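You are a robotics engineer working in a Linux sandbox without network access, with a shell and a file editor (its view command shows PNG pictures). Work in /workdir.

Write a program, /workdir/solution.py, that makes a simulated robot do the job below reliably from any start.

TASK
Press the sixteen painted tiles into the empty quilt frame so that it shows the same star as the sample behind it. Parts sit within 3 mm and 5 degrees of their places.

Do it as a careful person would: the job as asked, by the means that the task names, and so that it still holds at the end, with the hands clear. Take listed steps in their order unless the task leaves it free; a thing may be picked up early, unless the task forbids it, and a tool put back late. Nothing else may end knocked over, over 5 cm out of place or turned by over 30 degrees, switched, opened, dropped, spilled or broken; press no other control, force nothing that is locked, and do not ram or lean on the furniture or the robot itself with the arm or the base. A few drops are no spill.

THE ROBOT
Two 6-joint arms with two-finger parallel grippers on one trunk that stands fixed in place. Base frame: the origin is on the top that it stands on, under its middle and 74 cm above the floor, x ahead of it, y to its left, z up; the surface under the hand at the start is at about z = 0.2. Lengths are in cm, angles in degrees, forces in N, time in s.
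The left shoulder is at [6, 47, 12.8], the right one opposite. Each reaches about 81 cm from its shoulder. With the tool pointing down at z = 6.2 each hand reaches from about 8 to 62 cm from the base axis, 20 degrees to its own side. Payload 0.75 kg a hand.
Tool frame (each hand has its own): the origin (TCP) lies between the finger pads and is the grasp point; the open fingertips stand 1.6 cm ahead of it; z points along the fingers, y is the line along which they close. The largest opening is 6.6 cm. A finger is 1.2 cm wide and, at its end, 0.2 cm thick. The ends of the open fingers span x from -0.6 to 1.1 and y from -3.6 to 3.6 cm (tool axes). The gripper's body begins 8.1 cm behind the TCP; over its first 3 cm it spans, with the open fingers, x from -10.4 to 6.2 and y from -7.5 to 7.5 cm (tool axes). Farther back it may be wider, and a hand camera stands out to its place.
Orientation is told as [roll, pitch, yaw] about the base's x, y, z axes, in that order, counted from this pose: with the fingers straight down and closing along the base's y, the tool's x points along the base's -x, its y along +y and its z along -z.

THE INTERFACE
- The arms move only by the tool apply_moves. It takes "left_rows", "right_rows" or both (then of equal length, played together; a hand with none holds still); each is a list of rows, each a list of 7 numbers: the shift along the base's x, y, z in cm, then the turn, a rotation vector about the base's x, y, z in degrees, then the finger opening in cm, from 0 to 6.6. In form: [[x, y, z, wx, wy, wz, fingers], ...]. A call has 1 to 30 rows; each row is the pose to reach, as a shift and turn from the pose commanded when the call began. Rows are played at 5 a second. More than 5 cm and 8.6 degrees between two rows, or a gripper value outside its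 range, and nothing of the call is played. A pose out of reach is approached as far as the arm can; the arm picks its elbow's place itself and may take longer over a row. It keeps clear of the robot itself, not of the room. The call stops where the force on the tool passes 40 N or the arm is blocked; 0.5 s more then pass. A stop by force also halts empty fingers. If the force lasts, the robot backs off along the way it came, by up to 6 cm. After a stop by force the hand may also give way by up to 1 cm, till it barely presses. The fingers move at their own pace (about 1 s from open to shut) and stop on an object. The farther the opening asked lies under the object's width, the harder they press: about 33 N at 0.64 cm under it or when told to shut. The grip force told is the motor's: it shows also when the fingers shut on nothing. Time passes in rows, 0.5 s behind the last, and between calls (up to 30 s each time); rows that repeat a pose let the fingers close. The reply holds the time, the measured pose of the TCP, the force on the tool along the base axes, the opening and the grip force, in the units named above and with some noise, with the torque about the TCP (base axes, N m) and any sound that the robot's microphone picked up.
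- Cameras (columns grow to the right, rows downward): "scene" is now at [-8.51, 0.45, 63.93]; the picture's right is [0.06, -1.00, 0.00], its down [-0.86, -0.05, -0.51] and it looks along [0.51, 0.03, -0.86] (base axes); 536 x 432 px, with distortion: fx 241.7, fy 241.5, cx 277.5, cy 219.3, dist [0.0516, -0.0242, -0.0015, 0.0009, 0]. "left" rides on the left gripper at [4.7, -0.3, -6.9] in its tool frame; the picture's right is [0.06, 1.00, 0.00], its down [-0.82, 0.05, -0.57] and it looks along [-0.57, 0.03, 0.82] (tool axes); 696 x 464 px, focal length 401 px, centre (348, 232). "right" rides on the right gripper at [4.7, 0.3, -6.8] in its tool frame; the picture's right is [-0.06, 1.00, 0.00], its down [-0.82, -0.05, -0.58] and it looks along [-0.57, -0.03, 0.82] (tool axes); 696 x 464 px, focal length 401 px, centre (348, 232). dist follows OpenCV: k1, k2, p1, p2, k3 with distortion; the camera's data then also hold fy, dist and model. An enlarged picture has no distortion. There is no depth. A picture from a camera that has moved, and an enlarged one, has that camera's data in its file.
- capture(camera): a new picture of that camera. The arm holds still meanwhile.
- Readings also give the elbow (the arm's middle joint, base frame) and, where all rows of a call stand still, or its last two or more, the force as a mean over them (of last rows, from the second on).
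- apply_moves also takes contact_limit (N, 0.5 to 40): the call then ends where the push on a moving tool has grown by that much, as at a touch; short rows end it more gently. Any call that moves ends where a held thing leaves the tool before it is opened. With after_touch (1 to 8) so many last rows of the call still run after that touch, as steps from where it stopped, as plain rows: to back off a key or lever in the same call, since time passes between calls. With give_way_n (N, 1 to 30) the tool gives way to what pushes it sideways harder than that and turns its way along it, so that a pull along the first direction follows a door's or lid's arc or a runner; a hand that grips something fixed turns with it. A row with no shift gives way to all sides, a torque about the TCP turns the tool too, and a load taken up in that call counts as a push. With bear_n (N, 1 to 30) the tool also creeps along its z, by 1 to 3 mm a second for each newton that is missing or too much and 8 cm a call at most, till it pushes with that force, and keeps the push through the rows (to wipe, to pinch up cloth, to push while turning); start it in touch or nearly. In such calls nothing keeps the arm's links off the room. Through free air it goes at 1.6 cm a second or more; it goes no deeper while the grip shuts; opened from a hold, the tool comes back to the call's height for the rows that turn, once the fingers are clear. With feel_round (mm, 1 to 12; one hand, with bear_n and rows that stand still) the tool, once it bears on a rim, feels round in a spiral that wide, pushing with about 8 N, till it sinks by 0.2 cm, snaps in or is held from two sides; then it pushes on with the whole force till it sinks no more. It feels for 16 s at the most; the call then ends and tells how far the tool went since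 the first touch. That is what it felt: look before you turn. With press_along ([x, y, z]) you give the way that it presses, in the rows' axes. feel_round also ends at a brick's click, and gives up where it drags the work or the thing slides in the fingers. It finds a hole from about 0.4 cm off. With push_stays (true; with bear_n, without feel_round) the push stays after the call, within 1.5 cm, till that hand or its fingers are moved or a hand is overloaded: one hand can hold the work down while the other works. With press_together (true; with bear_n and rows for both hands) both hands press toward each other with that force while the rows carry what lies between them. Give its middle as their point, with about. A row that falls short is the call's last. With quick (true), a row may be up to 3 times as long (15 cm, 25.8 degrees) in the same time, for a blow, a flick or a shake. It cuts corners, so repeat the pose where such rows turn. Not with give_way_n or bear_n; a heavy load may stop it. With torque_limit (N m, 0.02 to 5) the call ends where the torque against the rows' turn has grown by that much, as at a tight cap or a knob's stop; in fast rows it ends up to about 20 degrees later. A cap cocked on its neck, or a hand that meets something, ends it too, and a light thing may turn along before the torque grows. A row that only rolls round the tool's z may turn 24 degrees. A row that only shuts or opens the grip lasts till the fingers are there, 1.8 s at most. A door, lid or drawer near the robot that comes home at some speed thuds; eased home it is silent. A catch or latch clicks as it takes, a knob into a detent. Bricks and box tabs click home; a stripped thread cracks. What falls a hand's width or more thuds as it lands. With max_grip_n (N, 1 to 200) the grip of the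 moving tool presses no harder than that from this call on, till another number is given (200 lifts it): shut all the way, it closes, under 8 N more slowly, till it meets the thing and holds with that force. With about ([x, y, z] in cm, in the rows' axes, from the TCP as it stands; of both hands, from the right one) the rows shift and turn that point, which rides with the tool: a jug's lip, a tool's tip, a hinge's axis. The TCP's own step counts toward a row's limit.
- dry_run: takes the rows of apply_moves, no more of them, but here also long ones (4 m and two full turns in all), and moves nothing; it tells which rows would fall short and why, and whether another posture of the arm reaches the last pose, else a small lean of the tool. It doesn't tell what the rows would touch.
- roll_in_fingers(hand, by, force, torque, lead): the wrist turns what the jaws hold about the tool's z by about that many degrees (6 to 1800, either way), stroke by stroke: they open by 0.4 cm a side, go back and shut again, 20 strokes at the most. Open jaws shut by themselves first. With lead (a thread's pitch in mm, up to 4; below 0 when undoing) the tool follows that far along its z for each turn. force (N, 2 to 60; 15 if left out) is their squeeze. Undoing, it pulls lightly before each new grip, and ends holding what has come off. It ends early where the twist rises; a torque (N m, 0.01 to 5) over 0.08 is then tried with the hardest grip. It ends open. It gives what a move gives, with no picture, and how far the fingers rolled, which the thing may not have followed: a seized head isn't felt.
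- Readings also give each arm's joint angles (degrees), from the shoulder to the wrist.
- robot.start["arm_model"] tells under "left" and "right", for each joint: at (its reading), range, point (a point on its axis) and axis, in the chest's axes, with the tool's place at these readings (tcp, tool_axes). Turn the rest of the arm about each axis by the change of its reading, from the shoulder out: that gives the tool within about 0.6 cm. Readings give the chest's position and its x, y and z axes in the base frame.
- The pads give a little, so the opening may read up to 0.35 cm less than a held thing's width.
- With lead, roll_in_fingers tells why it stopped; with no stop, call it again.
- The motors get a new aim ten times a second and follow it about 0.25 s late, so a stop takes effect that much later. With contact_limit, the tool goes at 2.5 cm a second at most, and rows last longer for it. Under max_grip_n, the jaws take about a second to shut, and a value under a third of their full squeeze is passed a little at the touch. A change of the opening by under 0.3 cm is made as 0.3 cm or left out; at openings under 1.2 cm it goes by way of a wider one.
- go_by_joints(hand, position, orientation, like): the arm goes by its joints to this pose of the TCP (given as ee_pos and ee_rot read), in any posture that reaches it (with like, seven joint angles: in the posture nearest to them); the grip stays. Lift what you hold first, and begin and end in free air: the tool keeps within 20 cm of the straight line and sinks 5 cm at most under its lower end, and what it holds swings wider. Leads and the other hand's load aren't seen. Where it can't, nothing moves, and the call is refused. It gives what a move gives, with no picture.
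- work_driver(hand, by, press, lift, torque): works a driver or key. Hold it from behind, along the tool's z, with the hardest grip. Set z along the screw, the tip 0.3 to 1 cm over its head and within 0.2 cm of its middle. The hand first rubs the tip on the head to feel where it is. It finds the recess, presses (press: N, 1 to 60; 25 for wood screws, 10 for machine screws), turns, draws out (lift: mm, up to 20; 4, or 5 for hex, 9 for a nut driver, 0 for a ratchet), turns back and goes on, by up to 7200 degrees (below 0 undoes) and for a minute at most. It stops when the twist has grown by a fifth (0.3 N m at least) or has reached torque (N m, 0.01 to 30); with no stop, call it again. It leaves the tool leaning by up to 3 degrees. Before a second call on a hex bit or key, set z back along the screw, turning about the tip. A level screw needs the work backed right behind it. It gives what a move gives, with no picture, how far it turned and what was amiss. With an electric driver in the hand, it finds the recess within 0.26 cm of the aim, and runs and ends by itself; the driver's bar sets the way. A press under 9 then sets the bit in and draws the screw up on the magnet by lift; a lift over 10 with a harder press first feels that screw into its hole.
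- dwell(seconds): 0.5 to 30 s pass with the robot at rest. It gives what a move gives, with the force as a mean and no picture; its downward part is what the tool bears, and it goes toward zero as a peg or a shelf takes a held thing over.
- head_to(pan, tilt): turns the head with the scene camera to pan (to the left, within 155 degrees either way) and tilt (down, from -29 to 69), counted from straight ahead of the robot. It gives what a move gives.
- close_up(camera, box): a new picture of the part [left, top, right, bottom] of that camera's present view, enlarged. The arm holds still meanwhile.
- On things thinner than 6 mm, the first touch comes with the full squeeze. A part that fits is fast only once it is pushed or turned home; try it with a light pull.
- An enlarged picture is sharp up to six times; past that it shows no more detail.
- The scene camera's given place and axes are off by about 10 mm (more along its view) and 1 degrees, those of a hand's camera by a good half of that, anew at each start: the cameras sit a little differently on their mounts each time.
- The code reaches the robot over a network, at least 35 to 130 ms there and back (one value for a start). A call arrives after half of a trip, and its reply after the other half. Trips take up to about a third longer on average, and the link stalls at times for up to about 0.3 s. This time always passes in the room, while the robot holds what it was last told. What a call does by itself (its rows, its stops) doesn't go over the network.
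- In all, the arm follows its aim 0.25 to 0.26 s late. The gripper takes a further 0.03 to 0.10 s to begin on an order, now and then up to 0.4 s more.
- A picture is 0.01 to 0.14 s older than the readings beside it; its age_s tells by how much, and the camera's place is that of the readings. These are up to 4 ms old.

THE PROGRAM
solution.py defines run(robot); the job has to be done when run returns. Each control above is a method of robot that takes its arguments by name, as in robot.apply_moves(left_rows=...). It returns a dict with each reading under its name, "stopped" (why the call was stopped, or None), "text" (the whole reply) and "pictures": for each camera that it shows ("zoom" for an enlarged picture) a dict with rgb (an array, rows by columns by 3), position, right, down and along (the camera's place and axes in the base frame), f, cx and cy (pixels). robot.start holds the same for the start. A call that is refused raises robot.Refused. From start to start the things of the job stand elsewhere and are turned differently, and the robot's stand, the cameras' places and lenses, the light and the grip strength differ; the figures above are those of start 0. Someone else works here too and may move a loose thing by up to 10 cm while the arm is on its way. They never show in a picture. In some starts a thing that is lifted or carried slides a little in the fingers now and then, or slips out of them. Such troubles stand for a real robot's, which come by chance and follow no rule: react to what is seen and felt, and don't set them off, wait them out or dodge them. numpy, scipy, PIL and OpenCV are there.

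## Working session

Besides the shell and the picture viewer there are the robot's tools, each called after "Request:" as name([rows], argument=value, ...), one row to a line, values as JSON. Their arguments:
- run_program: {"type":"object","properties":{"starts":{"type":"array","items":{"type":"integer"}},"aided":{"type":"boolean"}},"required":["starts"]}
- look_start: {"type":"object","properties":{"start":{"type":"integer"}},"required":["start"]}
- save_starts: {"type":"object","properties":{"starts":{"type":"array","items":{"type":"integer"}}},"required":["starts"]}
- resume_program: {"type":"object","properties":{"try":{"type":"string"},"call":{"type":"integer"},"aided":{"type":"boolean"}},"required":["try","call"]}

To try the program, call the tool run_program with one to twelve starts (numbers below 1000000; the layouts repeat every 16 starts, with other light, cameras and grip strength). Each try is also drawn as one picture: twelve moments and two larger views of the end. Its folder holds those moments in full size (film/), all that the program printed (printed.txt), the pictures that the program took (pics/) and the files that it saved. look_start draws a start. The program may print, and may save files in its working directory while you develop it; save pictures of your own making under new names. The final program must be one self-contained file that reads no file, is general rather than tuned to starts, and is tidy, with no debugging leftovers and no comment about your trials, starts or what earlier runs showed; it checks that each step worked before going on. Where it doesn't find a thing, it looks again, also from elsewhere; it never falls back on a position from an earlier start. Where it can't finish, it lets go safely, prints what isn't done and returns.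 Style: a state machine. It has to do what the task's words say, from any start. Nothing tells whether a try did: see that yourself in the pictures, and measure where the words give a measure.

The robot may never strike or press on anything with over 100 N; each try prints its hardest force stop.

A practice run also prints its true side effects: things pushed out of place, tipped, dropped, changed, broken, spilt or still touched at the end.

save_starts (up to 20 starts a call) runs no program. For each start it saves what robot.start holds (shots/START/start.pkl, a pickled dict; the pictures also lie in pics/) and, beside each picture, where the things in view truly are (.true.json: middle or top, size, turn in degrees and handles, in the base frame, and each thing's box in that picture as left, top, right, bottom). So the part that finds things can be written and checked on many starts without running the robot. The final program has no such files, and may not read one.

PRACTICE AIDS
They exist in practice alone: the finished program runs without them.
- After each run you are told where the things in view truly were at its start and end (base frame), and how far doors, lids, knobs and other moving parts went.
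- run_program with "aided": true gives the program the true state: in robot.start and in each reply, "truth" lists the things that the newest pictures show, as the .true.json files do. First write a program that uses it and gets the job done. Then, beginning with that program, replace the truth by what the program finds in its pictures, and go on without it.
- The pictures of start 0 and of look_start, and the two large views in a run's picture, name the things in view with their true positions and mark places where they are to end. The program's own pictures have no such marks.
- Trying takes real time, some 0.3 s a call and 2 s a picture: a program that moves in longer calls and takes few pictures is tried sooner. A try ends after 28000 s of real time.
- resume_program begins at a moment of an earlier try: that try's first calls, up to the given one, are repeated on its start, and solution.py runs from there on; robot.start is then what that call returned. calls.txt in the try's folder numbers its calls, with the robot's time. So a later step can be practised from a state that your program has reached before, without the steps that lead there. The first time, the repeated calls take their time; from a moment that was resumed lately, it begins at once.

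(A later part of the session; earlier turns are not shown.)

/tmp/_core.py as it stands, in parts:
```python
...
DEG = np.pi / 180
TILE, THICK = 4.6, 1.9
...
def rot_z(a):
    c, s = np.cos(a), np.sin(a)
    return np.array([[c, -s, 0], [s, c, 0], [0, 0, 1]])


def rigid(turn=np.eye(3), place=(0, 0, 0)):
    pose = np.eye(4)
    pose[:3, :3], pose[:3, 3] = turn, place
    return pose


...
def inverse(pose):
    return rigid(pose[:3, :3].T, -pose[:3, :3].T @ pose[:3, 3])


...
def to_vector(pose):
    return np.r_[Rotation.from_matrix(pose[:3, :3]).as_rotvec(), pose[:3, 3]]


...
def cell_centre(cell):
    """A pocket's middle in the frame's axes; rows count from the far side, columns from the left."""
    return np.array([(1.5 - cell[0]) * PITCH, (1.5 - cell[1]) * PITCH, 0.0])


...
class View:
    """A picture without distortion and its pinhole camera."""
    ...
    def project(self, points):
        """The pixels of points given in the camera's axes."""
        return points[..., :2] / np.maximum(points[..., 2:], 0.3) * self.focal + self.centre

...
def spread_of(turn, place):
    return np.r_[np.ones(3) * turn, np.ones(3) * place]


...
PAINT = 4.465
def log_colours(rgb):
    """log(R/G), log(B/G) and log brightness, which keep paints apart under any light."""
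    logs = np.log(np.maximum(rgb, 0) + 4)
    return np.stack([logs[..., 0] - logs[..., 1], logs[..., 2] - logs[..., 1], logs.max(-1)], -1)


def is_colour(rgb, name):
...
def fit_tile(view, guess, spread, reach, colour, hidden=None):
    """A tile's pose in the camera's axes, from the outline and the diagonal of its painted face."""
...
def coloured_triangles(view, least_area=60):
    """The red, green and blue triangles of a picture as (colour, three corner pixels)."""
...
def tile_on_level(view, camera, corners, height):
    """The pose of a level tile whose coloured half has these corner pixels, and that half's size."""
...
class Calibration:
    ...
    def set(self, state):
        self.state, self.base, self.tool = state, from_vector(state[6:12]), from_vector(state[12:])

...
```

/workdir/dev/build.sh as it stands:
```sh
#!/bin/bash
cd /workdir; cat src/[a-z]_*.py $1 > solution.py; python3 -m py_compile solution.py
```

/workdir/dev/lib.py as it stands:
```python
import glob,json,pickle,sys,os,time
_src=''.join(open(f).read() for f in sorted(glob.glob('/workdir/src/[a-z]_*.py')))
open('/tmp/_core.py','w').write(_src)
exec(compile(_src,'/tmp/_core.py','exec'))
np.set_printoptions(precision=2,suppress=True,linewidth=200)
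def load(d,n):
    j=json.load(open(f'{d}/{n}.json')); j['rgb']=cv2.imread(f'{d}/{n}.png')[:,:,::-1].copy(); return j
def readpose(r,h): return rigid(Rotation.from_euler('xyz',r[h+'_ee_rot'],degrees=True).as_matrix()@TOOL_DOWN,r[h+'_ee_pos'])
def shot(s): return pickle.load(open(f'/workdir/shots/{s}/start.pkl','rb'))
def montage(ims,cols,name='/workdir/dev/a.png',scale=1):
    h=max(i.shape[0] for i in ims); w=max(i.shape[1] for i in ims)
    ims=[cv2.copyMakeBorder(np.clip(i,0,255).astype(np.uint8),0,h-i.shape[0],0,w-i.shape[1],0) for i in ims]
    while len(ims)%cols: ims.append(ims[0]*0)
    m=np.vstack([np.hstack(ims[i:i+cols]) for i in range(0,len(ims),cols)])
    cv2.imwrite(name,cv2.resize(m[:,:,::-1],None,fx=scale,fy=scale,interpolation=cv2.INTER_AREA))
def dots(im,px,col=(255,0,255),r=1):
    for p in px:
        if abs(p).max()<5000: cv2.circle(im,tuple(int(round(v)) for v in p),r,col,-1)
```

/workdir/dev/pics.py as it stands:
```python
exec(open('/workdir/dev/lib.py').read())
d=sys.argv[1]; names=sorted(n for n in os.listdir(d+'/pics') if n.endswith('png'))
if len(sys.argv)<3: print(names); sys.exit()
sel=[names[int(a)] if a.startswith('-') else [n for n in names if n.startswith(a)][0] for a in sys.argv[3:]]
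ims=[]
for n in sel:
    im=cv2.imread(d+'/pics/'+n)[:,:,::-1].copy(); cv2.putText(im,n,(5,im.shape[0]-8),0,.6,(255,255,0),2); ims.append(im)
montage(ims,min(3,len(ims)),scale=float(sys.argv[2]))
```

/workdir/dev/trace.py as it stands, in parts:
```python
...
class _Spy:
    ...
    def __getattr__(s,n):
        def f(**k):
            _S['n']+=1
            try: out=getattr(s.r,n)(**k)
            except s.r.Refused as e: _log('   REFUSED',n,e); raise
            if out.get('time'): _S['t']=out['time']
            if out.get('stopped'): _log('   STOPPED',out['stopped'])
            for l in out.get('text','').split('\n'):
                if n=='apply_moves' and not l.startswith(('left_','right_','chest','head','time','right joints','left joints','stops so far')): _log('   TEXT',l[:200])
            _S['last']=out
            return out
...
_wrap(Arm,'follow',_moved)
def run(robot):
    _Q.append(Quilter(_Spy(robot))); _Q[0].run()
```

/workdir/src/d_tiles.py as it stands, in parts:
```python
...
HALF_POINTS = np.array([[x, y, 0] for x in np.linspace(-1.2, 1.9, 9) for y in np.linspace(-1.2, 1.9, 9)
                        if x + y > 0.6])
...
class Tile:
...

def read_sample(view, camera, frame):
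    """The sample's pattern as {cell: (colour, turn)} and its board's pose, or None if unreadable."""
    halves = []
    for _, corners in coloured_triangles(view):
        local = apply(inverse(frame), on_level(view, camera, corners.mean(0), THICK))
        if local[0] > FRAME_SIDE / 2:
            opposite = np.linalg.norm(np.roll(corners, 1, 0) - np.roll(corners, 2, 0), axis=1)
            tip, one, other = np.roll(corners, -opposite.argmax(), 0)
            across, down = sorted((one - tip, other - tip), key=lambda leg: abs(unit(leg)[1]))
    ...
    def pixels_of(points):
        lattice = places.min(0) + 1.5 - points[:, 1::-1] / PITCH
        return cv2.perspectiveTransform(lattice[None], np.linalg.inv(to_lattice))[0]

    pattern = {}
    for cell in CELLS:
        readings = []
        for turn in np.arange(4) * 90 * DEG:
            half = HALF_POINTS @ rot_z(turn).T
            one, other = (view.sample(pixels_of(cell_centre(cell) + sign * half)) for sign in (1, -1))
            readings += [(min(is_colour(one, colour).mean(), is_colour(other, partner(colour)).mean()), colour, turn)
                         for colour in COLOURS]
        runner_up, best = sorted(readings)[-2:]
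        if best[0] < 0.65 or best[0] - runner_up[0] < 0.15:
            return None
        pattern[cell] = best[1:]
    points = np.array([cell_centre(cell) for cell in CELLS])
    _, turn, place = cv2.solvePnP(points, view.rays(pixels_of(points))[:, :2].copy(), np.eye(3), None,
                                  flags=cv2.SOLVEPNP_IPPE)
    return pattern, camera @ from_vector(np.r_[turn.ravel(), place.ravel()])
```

View /workdir/dev/a.png

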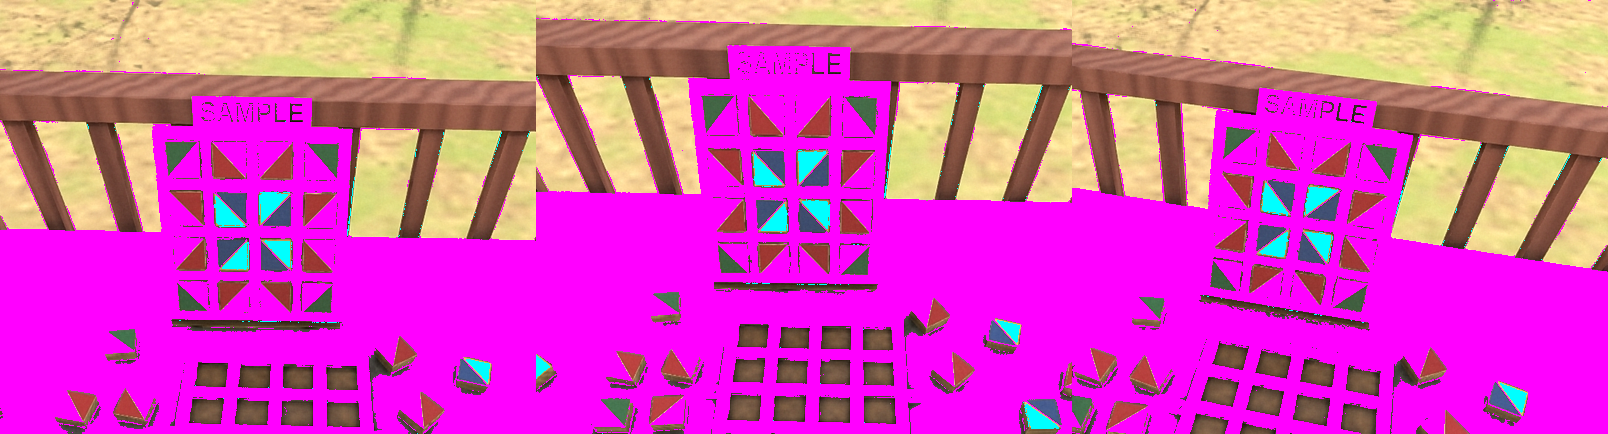

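```bash
cd /workdir; cat > dev/s2.py <<'E'
exec(open('/workdir/dev/lib.py').read())
d='runs/014_start1/pics'
v=View(load(d,'007_zoom'))
for c,cor in coloured_triangles(v):
    m=np.zeros(v.rgb.shape[:2],np.uint8); cv2.fillConvexPoly(m,(cor.mean(0)+(cor-cor.mean(0))*.6).round().astype(np.int32),1)
    L=log_colours(v.rgb[m>0]); print(c,cor.mean(0).round(),L.mean(0),L.std(0),is_colour(v.rgb[m>0],c).mean())
E
python3 dev/s2.py; cat dev/col.py | head -40
```

```text
red [430. 411.] [ 0.98 -0.03  5.23] [0.02 0.01 0.01] 1.0
red [128. 408.] [ 1.01 -0.04  5.22] [0.02 0.02 0.01] 1.0
red [ 83. 403.] [ 1.01 -0.05  5.23] [0.02 0.02 0.01] 1.0
red [404. 352.] [ 0.97 -0.03  5.15] [0.02 0.02 0.01] 1.0
red [281. 293.] [ 0.97 -0.09  5.01] [0.03 0.02 0.01] 1.0
red [229. 292.] [ 1.01 -0.09  5.05] [0.02 0.02 0.01] 1.0
red [314. 262.] [ 0.98 -0.08  5.06] [0.02 0.02 0.01] 1.0
red [196. 260.] [ 1.01 -0.1   5.06] [0.02 0.02 0.01] 1.0
red [316. 205.] [ 1.01 -0.1   5.12] [0.02 0.02 0.01] 1.0
red [192. 203.] [ 1.   -0.09  5.09] [0.02 0.02 0.01] 1.0
red [282. 168.] [ 0.98 -0.07  5.13] [0.02 0.02 0.01] 1.0
red [224. 167.] [ 1.   -0.08  5.15] [0.02 0.02 0.01] 1.0
green [126. 337.] [-0.49 -0.36  4.77] [0.01 0.01 0.02] 1.0
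green [322. 304.] [-0.35 -0.37  4.53] [0.02 0.02 0.02] 1.0
green [188. 302.] [-0.41 -0.4   4.56] [0.02 0.02 0.02] 1.0
green [328. 156.] [-0.41 -0.38  4.66] [0.02 0.02 0.02] 1.0
green [177. 154.] [-0.41 -0.38  4.66] [0.01 0.01 0.02] 1.0
blue [469. 375.] [-0.26  0.42  4.99] [0.02 0.01 0.01] 1.0
blue [270. 261.] [-0.19  0.34  4.74] [0.01 0.01 0.02] 1.0
blue [228. 250.] [-0.19  0.33  4.7 ] [0.02 0.01 0.02] 1.0
blue [282. 217.] [-0.2   0.36  4.77] [0.02 0.01 0.02] 1.0
blue [237. 203.] [-0.2   0.36  4.78] [0.02 0.01 0.02] 1.0
exec(open('/workdir/dev/lib.py').read())
S=[s for s in sorted(int(d) for d in os.listdir('shots'))]
ims=[];L=[]
for s in S:
    st=shot(s)
    if s>=100: ims.append(st['pictures']['right']['rgb'])
    for c in('left','right','scene'):
        im=cv2.GaussianBlur(st['pictures'][c]['rgb'].astype(np.float32),(0,0),1)+4
        if c=='scene': im=im[130:300,130:450]
        g=np.hypot(cv2.Sobel(im,-1,1,0),cv2.Sobel(im,-1,0,1)).max(2)
        L.append(im[(g<40)&(im.max(2)>55)][::5])
L=np.concatenate(L); a=np.log(L[:,0]/L[:,1]); b=np.log(L[:,2]/L[:,1])
H=np.zeros((700,900,3)); N=np.zeros((700,900))
i=np.clip((b*250+400).astype(int),0,699); j=np.clip((a*250+350).astype(int),0,899)
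np.add.at(H,(i,j),L); np.add.at(N,(i,j),1); H=H/np.maximum(N,1)[...,None]; H[N<1]=255
for v in np.arange(-1.5,2.1,.5):
    cv2.line(H,(int(v*250+350),0),(int(v*250+350),700),(0,0,0)); cv2.line(H,(0,int(v*250+400)),(900,int(v*250+400)),(0,0,0))
    cv2.putText(H,str(v),(int(v*250+352),15),0,.5,(0,0,0)); cv2.putText(H,str(v),(2,int(v*250+398)),0,.5,(0,0,0))
montage(ims,5,'dev/b.png',.3); b=cv2.imread('dev/b.png')[:,:,::-1]
montage([H,b],2,scale=.8)
```

```bash
cd /workdir; cat > dev/s1.py <<'E'
exec(open('/workdir/dev/lib.py').read())
d='runs/014_start1/pics'
frame=rigid(rot_z(-1.25*DEG),(32.56,2.7,1.55))
src=open('src/d_tiles.py').read()
src=src[src.index('def read_sample'):].replace("        if best[0] < 0.65","        half=HALF_POINTS@rot_z(best[2]).T; dots(IM,pixels_of(cell_centre(cell)+half)*4+1.5); dots(IM,pixels_of(cell_centre(cell)-half)*4+1.5,(0,0,0)); dots(IM,centres*4+1.5,(0,255,255),4)\n        if best[0] < 0.")
exec(src)
ims=[]
for n in ('007_zoom',):
    v=View(load(d,n)); IM=cv2.resize(v.rgb,None,fx=4,fy=4); r=read_sample(v,v.pose,frame); print(r is not None)
    ims.append(IM[500:1320,600:1440])
montage(ims,1)
E
python3 dev/s1.py
```

```text
True
```

View /workdir/dev/a.png

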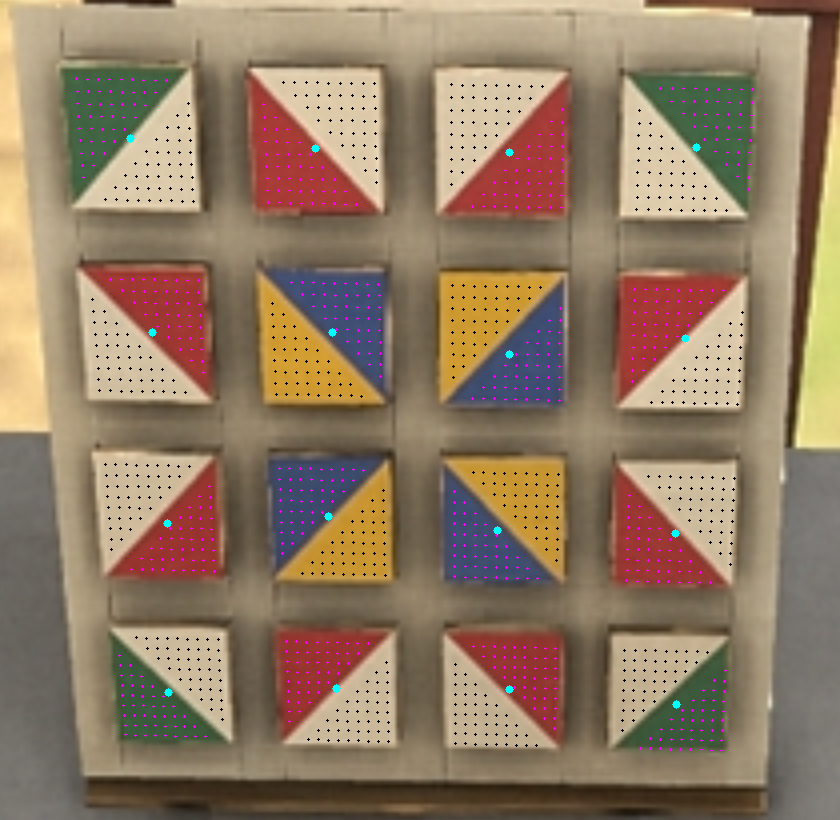

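```bash
cd /workdir; grep -n "capture" runs/014_start2/calls.txt | awk -F'[ :]+' '{print}' | sed -n '68,84p' | cut -c1-100; ls runs/014_start2/pics | grep png | tail -22 | tr '\n' ' '
```

```text
439:439 823.1 s capture
446:446 836.2 s capture
449:449 839.8 s capture
455:455 850.6 s capture
466:466 868.1 s capture
468:468 869.9 s capture
471:471 873.3 s capture
477:477 881.9 s capture
490:490 903.0 s capture
499:499 926.3 s capture
502:502 929.8 s capture
508:508 940.3 s capture
517:517 955.2 s capture
526:526 974.0 s capture
449_left.png 459_left.png 467_left.png 470_left.png 478_left.png 488_left.png 496_left.png 499_left.png 505_left.png 516_left.png 518_left.png 521_left.png 528_left.png 541_left.png 550_left.png 554_left.png 560_left.png 569_left.png 578_scene.png 579_zoom.png 580_zoom.png 581_zoom.png 
```

```bash
cd /workdir; python3 dev/pics.py runs/014_start2 0.85 496 499 505 516 518 521
```

```text
(no output)
```

View /workdir/dev/a.png

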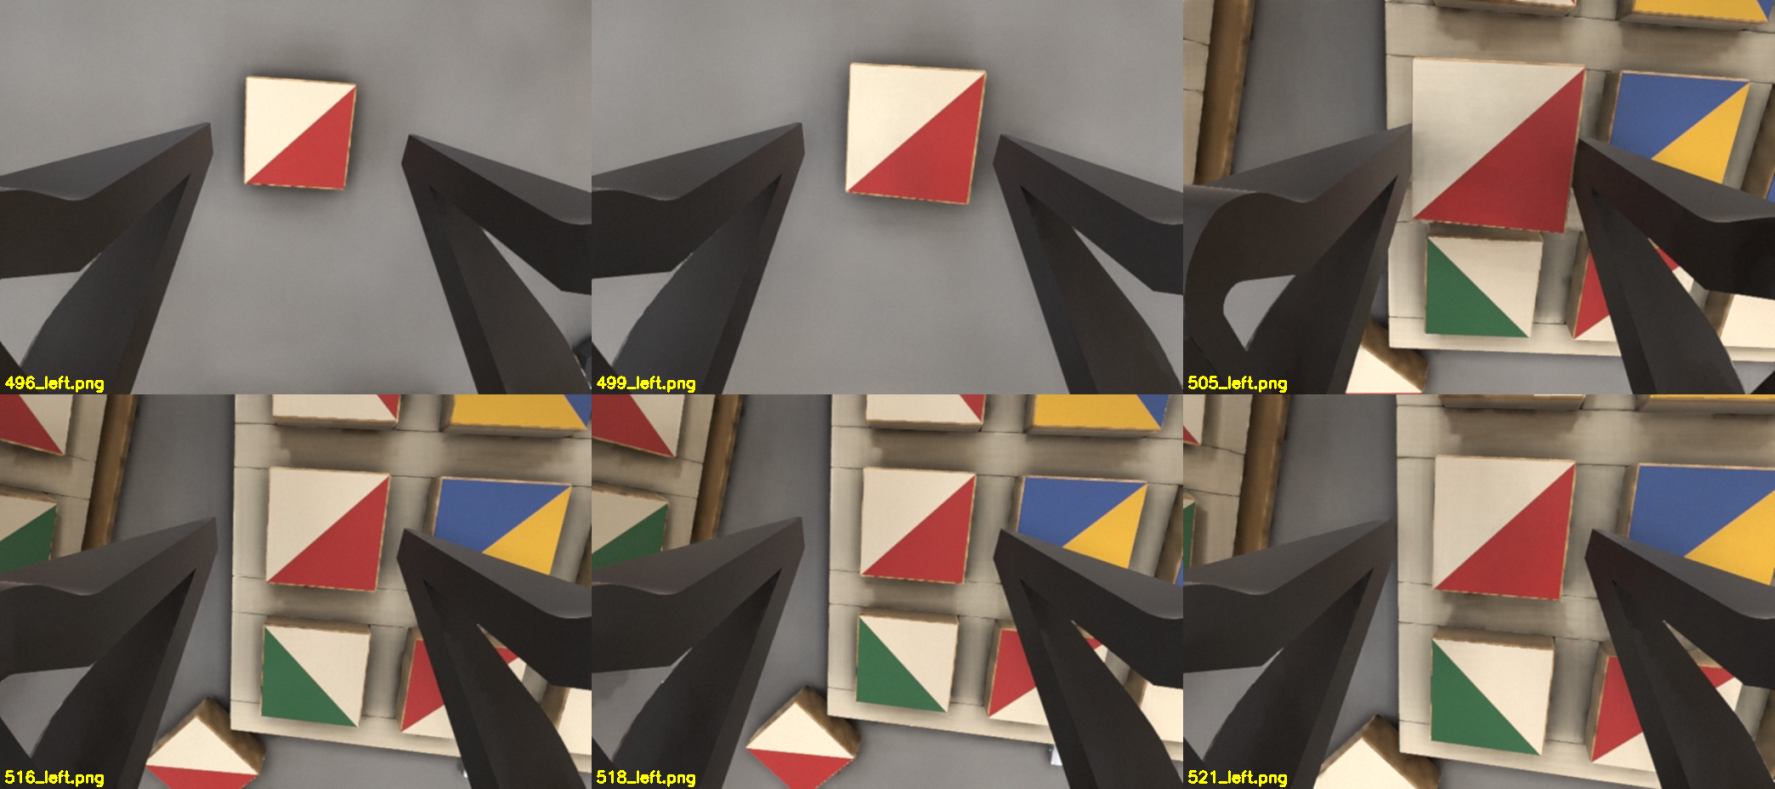

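```bash
cd /workdir; cat > dev/s3.py <<'E'
exec(open('/workdir/dev/lib.py').read())
d=sys.argv[1]+'/pics'
_sp=solve_pose; LAST={}
def solve_pose(view,pose,points,targets,*a):
    r=_sp(view,pose,points,targets,*a); LAST['t']=targets; LAST['m']=r[1]; return r
ims=[]
for n in sys.argv[2:]:
    v=View(load(d,n)); cam=v.pose
    tr=sorted(coloured_triangles(v,1500),key=lambda t:np.linalg.norm(t[1].mean(0)-(360,170)))[0]
    size=tile_on_level(v,cam,tr[1],THICK)[1]; h=cam[2,3]-(cam[2,3]-THICK)*PAINT/size
    pose=tile_on_level(v,cam,tr[1],h)[0]
    for lean in (.1,2,15):
        f=fit_tile(v,inverse(cam)@pose,np.array([lean*DEG,lean*DEG,8*DEG,1,1,.8]),.7,tr[0])
        print(n,lean,round(f.support,2),to_vector(inverse(pose)@cam@f.pose)/spread_of(DEG,1),np.sqrt(np.diag(f.covariance))/spread_of(DEG,1))
    c=v.project(f.pose[:3,3]).astype(int); x0,y0=np.maximum(c-115,0)
    im=cv2.resize(v.rgb[y0:y0+230,x0:x0+230],None,fx=4,fy=4,interpolation=cv2.INTER_CUBIC)
    p=(LAST['t']-(x0,y0))*4+1.5; g=abs(LAST['m'])<1
    dots(im,p[g],(0,0,255),2); dots(im,p[~g],(0,255,0),2); ims.append(im)
montage(ims,2)
E
python3 dev/s3.py runs/014_start2 496_left 516_left
```

```text
496_left 0.1 0.59 [-0.   -0.   -0.78 -0.23 -0.08  0.42] [0.1  0.1  0.36 0.02 0.01 0.05]
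496_left 2 0.63 [-0.22 -1.22 -0.62 -0.24 -0.09  0.41] [1.62 1.4  0.37 0.02 0.01 0.06]
496_left 15 0.81 [-7.72 -2.98 -0.69 -0.27 -0.05  0.6 ] [1.41 1.6  0.31 0.01 0.01 0.06]
516_left 0.1 0.68 [-0.    0.   -0.07 -0.14 -0.03  0.21] [0.1  0.1  0.29 0.02 0.01 0.05]
516_left 2 0.76 [-1.58 -0.69 -0.63 -0.17 -0.02  0.28] [1.45 1.24 0.35 0.02 0.01 0.06]
516_left 15 0.87 [-9.8  -3.08 -1.16 -0.22  0.04  0.39] [1.51 1.7  0.29 0.01 0.01 0.05]
```

View /workdir/dev/a.png

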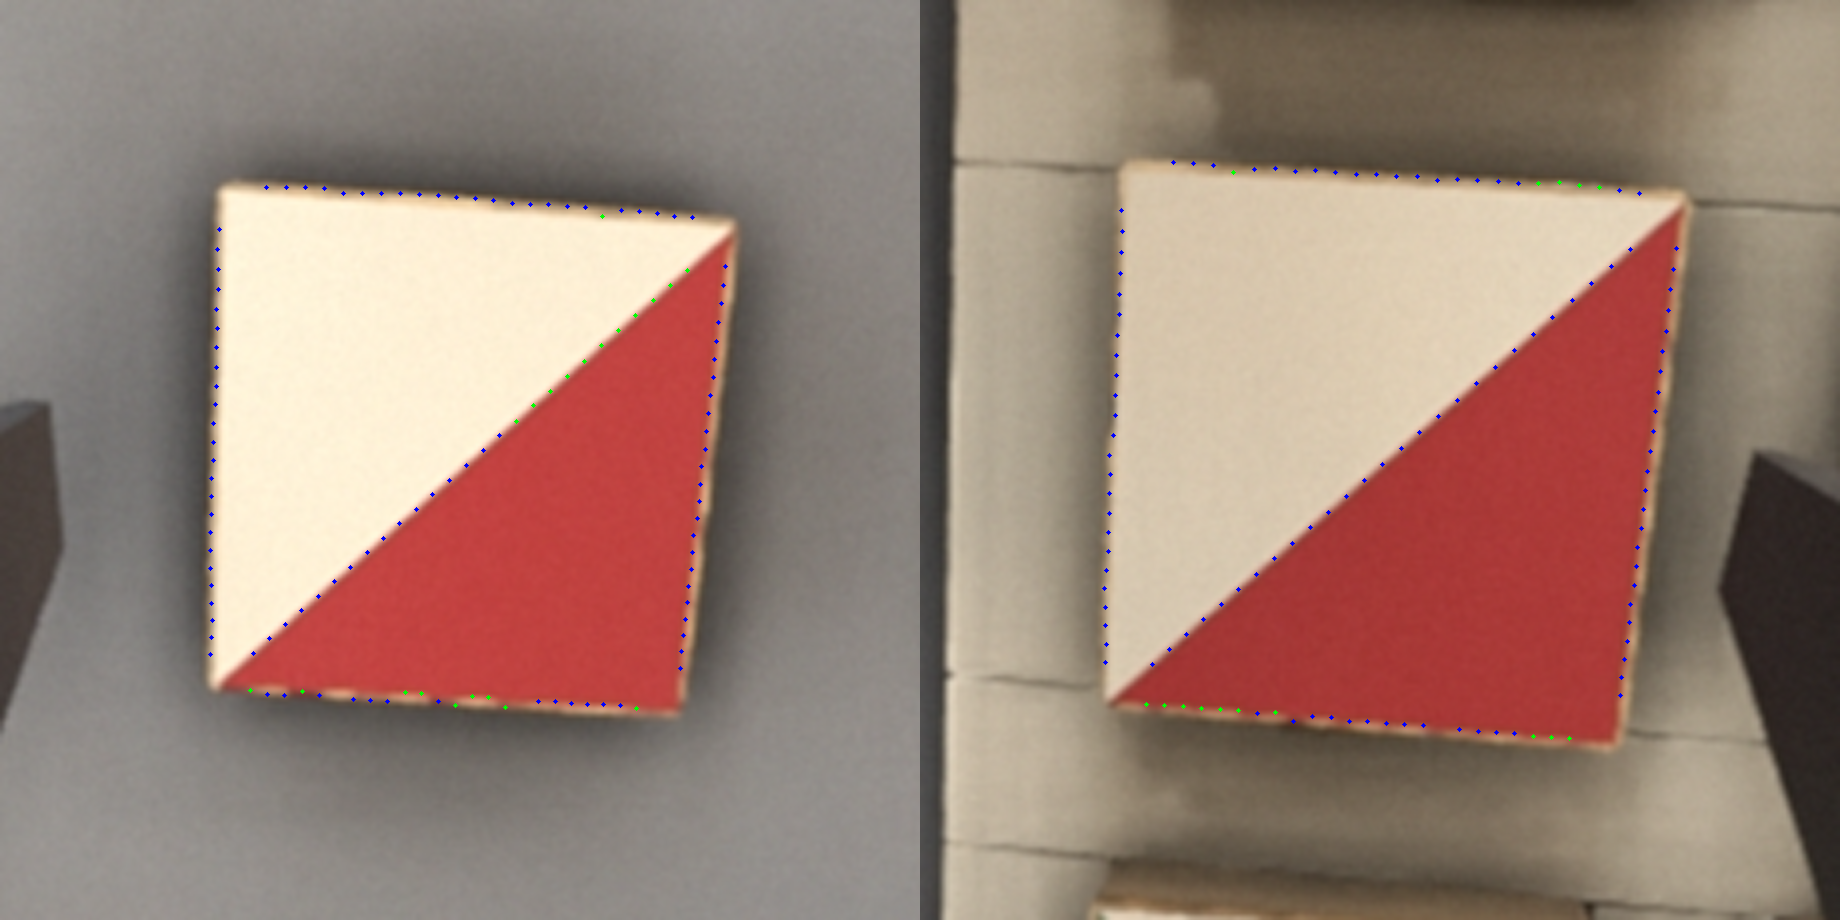

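```bash
cd /workdir; ls runs/014_start3; cat runs/014_start3/printed.txt | head -5
python3 - <<'E'
import re
p='src/d_tiles.py'; s=open(p).read()
s=s.replace("            half = HALF_POINTS @ rot_z(turn).T\n","            half = (HALF_POINTS + HALF_POINTS.mean(0)) / 2 @ rot_z(turn).T\n")
open(p,'w').write(s)
p='dev/trace.py'; s=open(p).read()
s=s.replace("def run(robot):","""import pickle as _pk
_P=open('fits.pkl','wb')
def _dump(kind):
    old=getattr(Quilter,kind)
    def new(self,view,*a,**k):
        arm=self.arm; T=self.table; j=self.job
        _pk.dump(dict(kind=kind,state=self._in,call=_S['n'],sum=int(view.rgb.astype(np.int64).sum()),arm=arm.name,camera=arm.camera,tic=arm.tool_in_camera,width=arm.width,held=self.held,
            tile=j and (j.tile.colour,j.tile.pose),grasp=j and j.grasp,target=j and j.target,cell=j and j.cell,frame=T.frame,filled=set(T.filled),pattern=T.pattern,loose=[(t.colour,t.pose) for t in T.loose]),_P); _P.flush()
        return old(self,view,*a,**k)
    setattr(Quilter,kind,new)
for _k in ('sight_tile','sight_held','sight_frame'): _dump(_k)
def run(robot):""")
s=s.replace("if n=='apply_moves' and not l.startswith((","if n=='apply_moves' and not l.startswith(('stopped in',")
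open(p,'w').write(s)
E
python3 dev/s1.py; dev/build.sh dev/trace.py; cat > dev/sum.sh <<'E'
#!/bin/bash
for d in "$@"; do echo "== $d: $(grep -E "^[A-Z]" $d/trace.txt | awk '{print $1}' | sort | uniq -c | awk '{printf "%s:%s ",substr($2,1,5),$1}') slips $(grep -c 'STOPPED.*left the tool' $d/trace.txt)"; grep -E "STOPPED|REFUSED|INTERR|TEXT|held False" $d/trace.txt | grep -v "left the tool" | cut -c1-170; done
E
chmod +x dev/sum.sh
```

```text
calls.txt
film
film.png
pics
printed.txt
solution.py
trace.txt
All sixteen tiles are home and match the sample.
True
```

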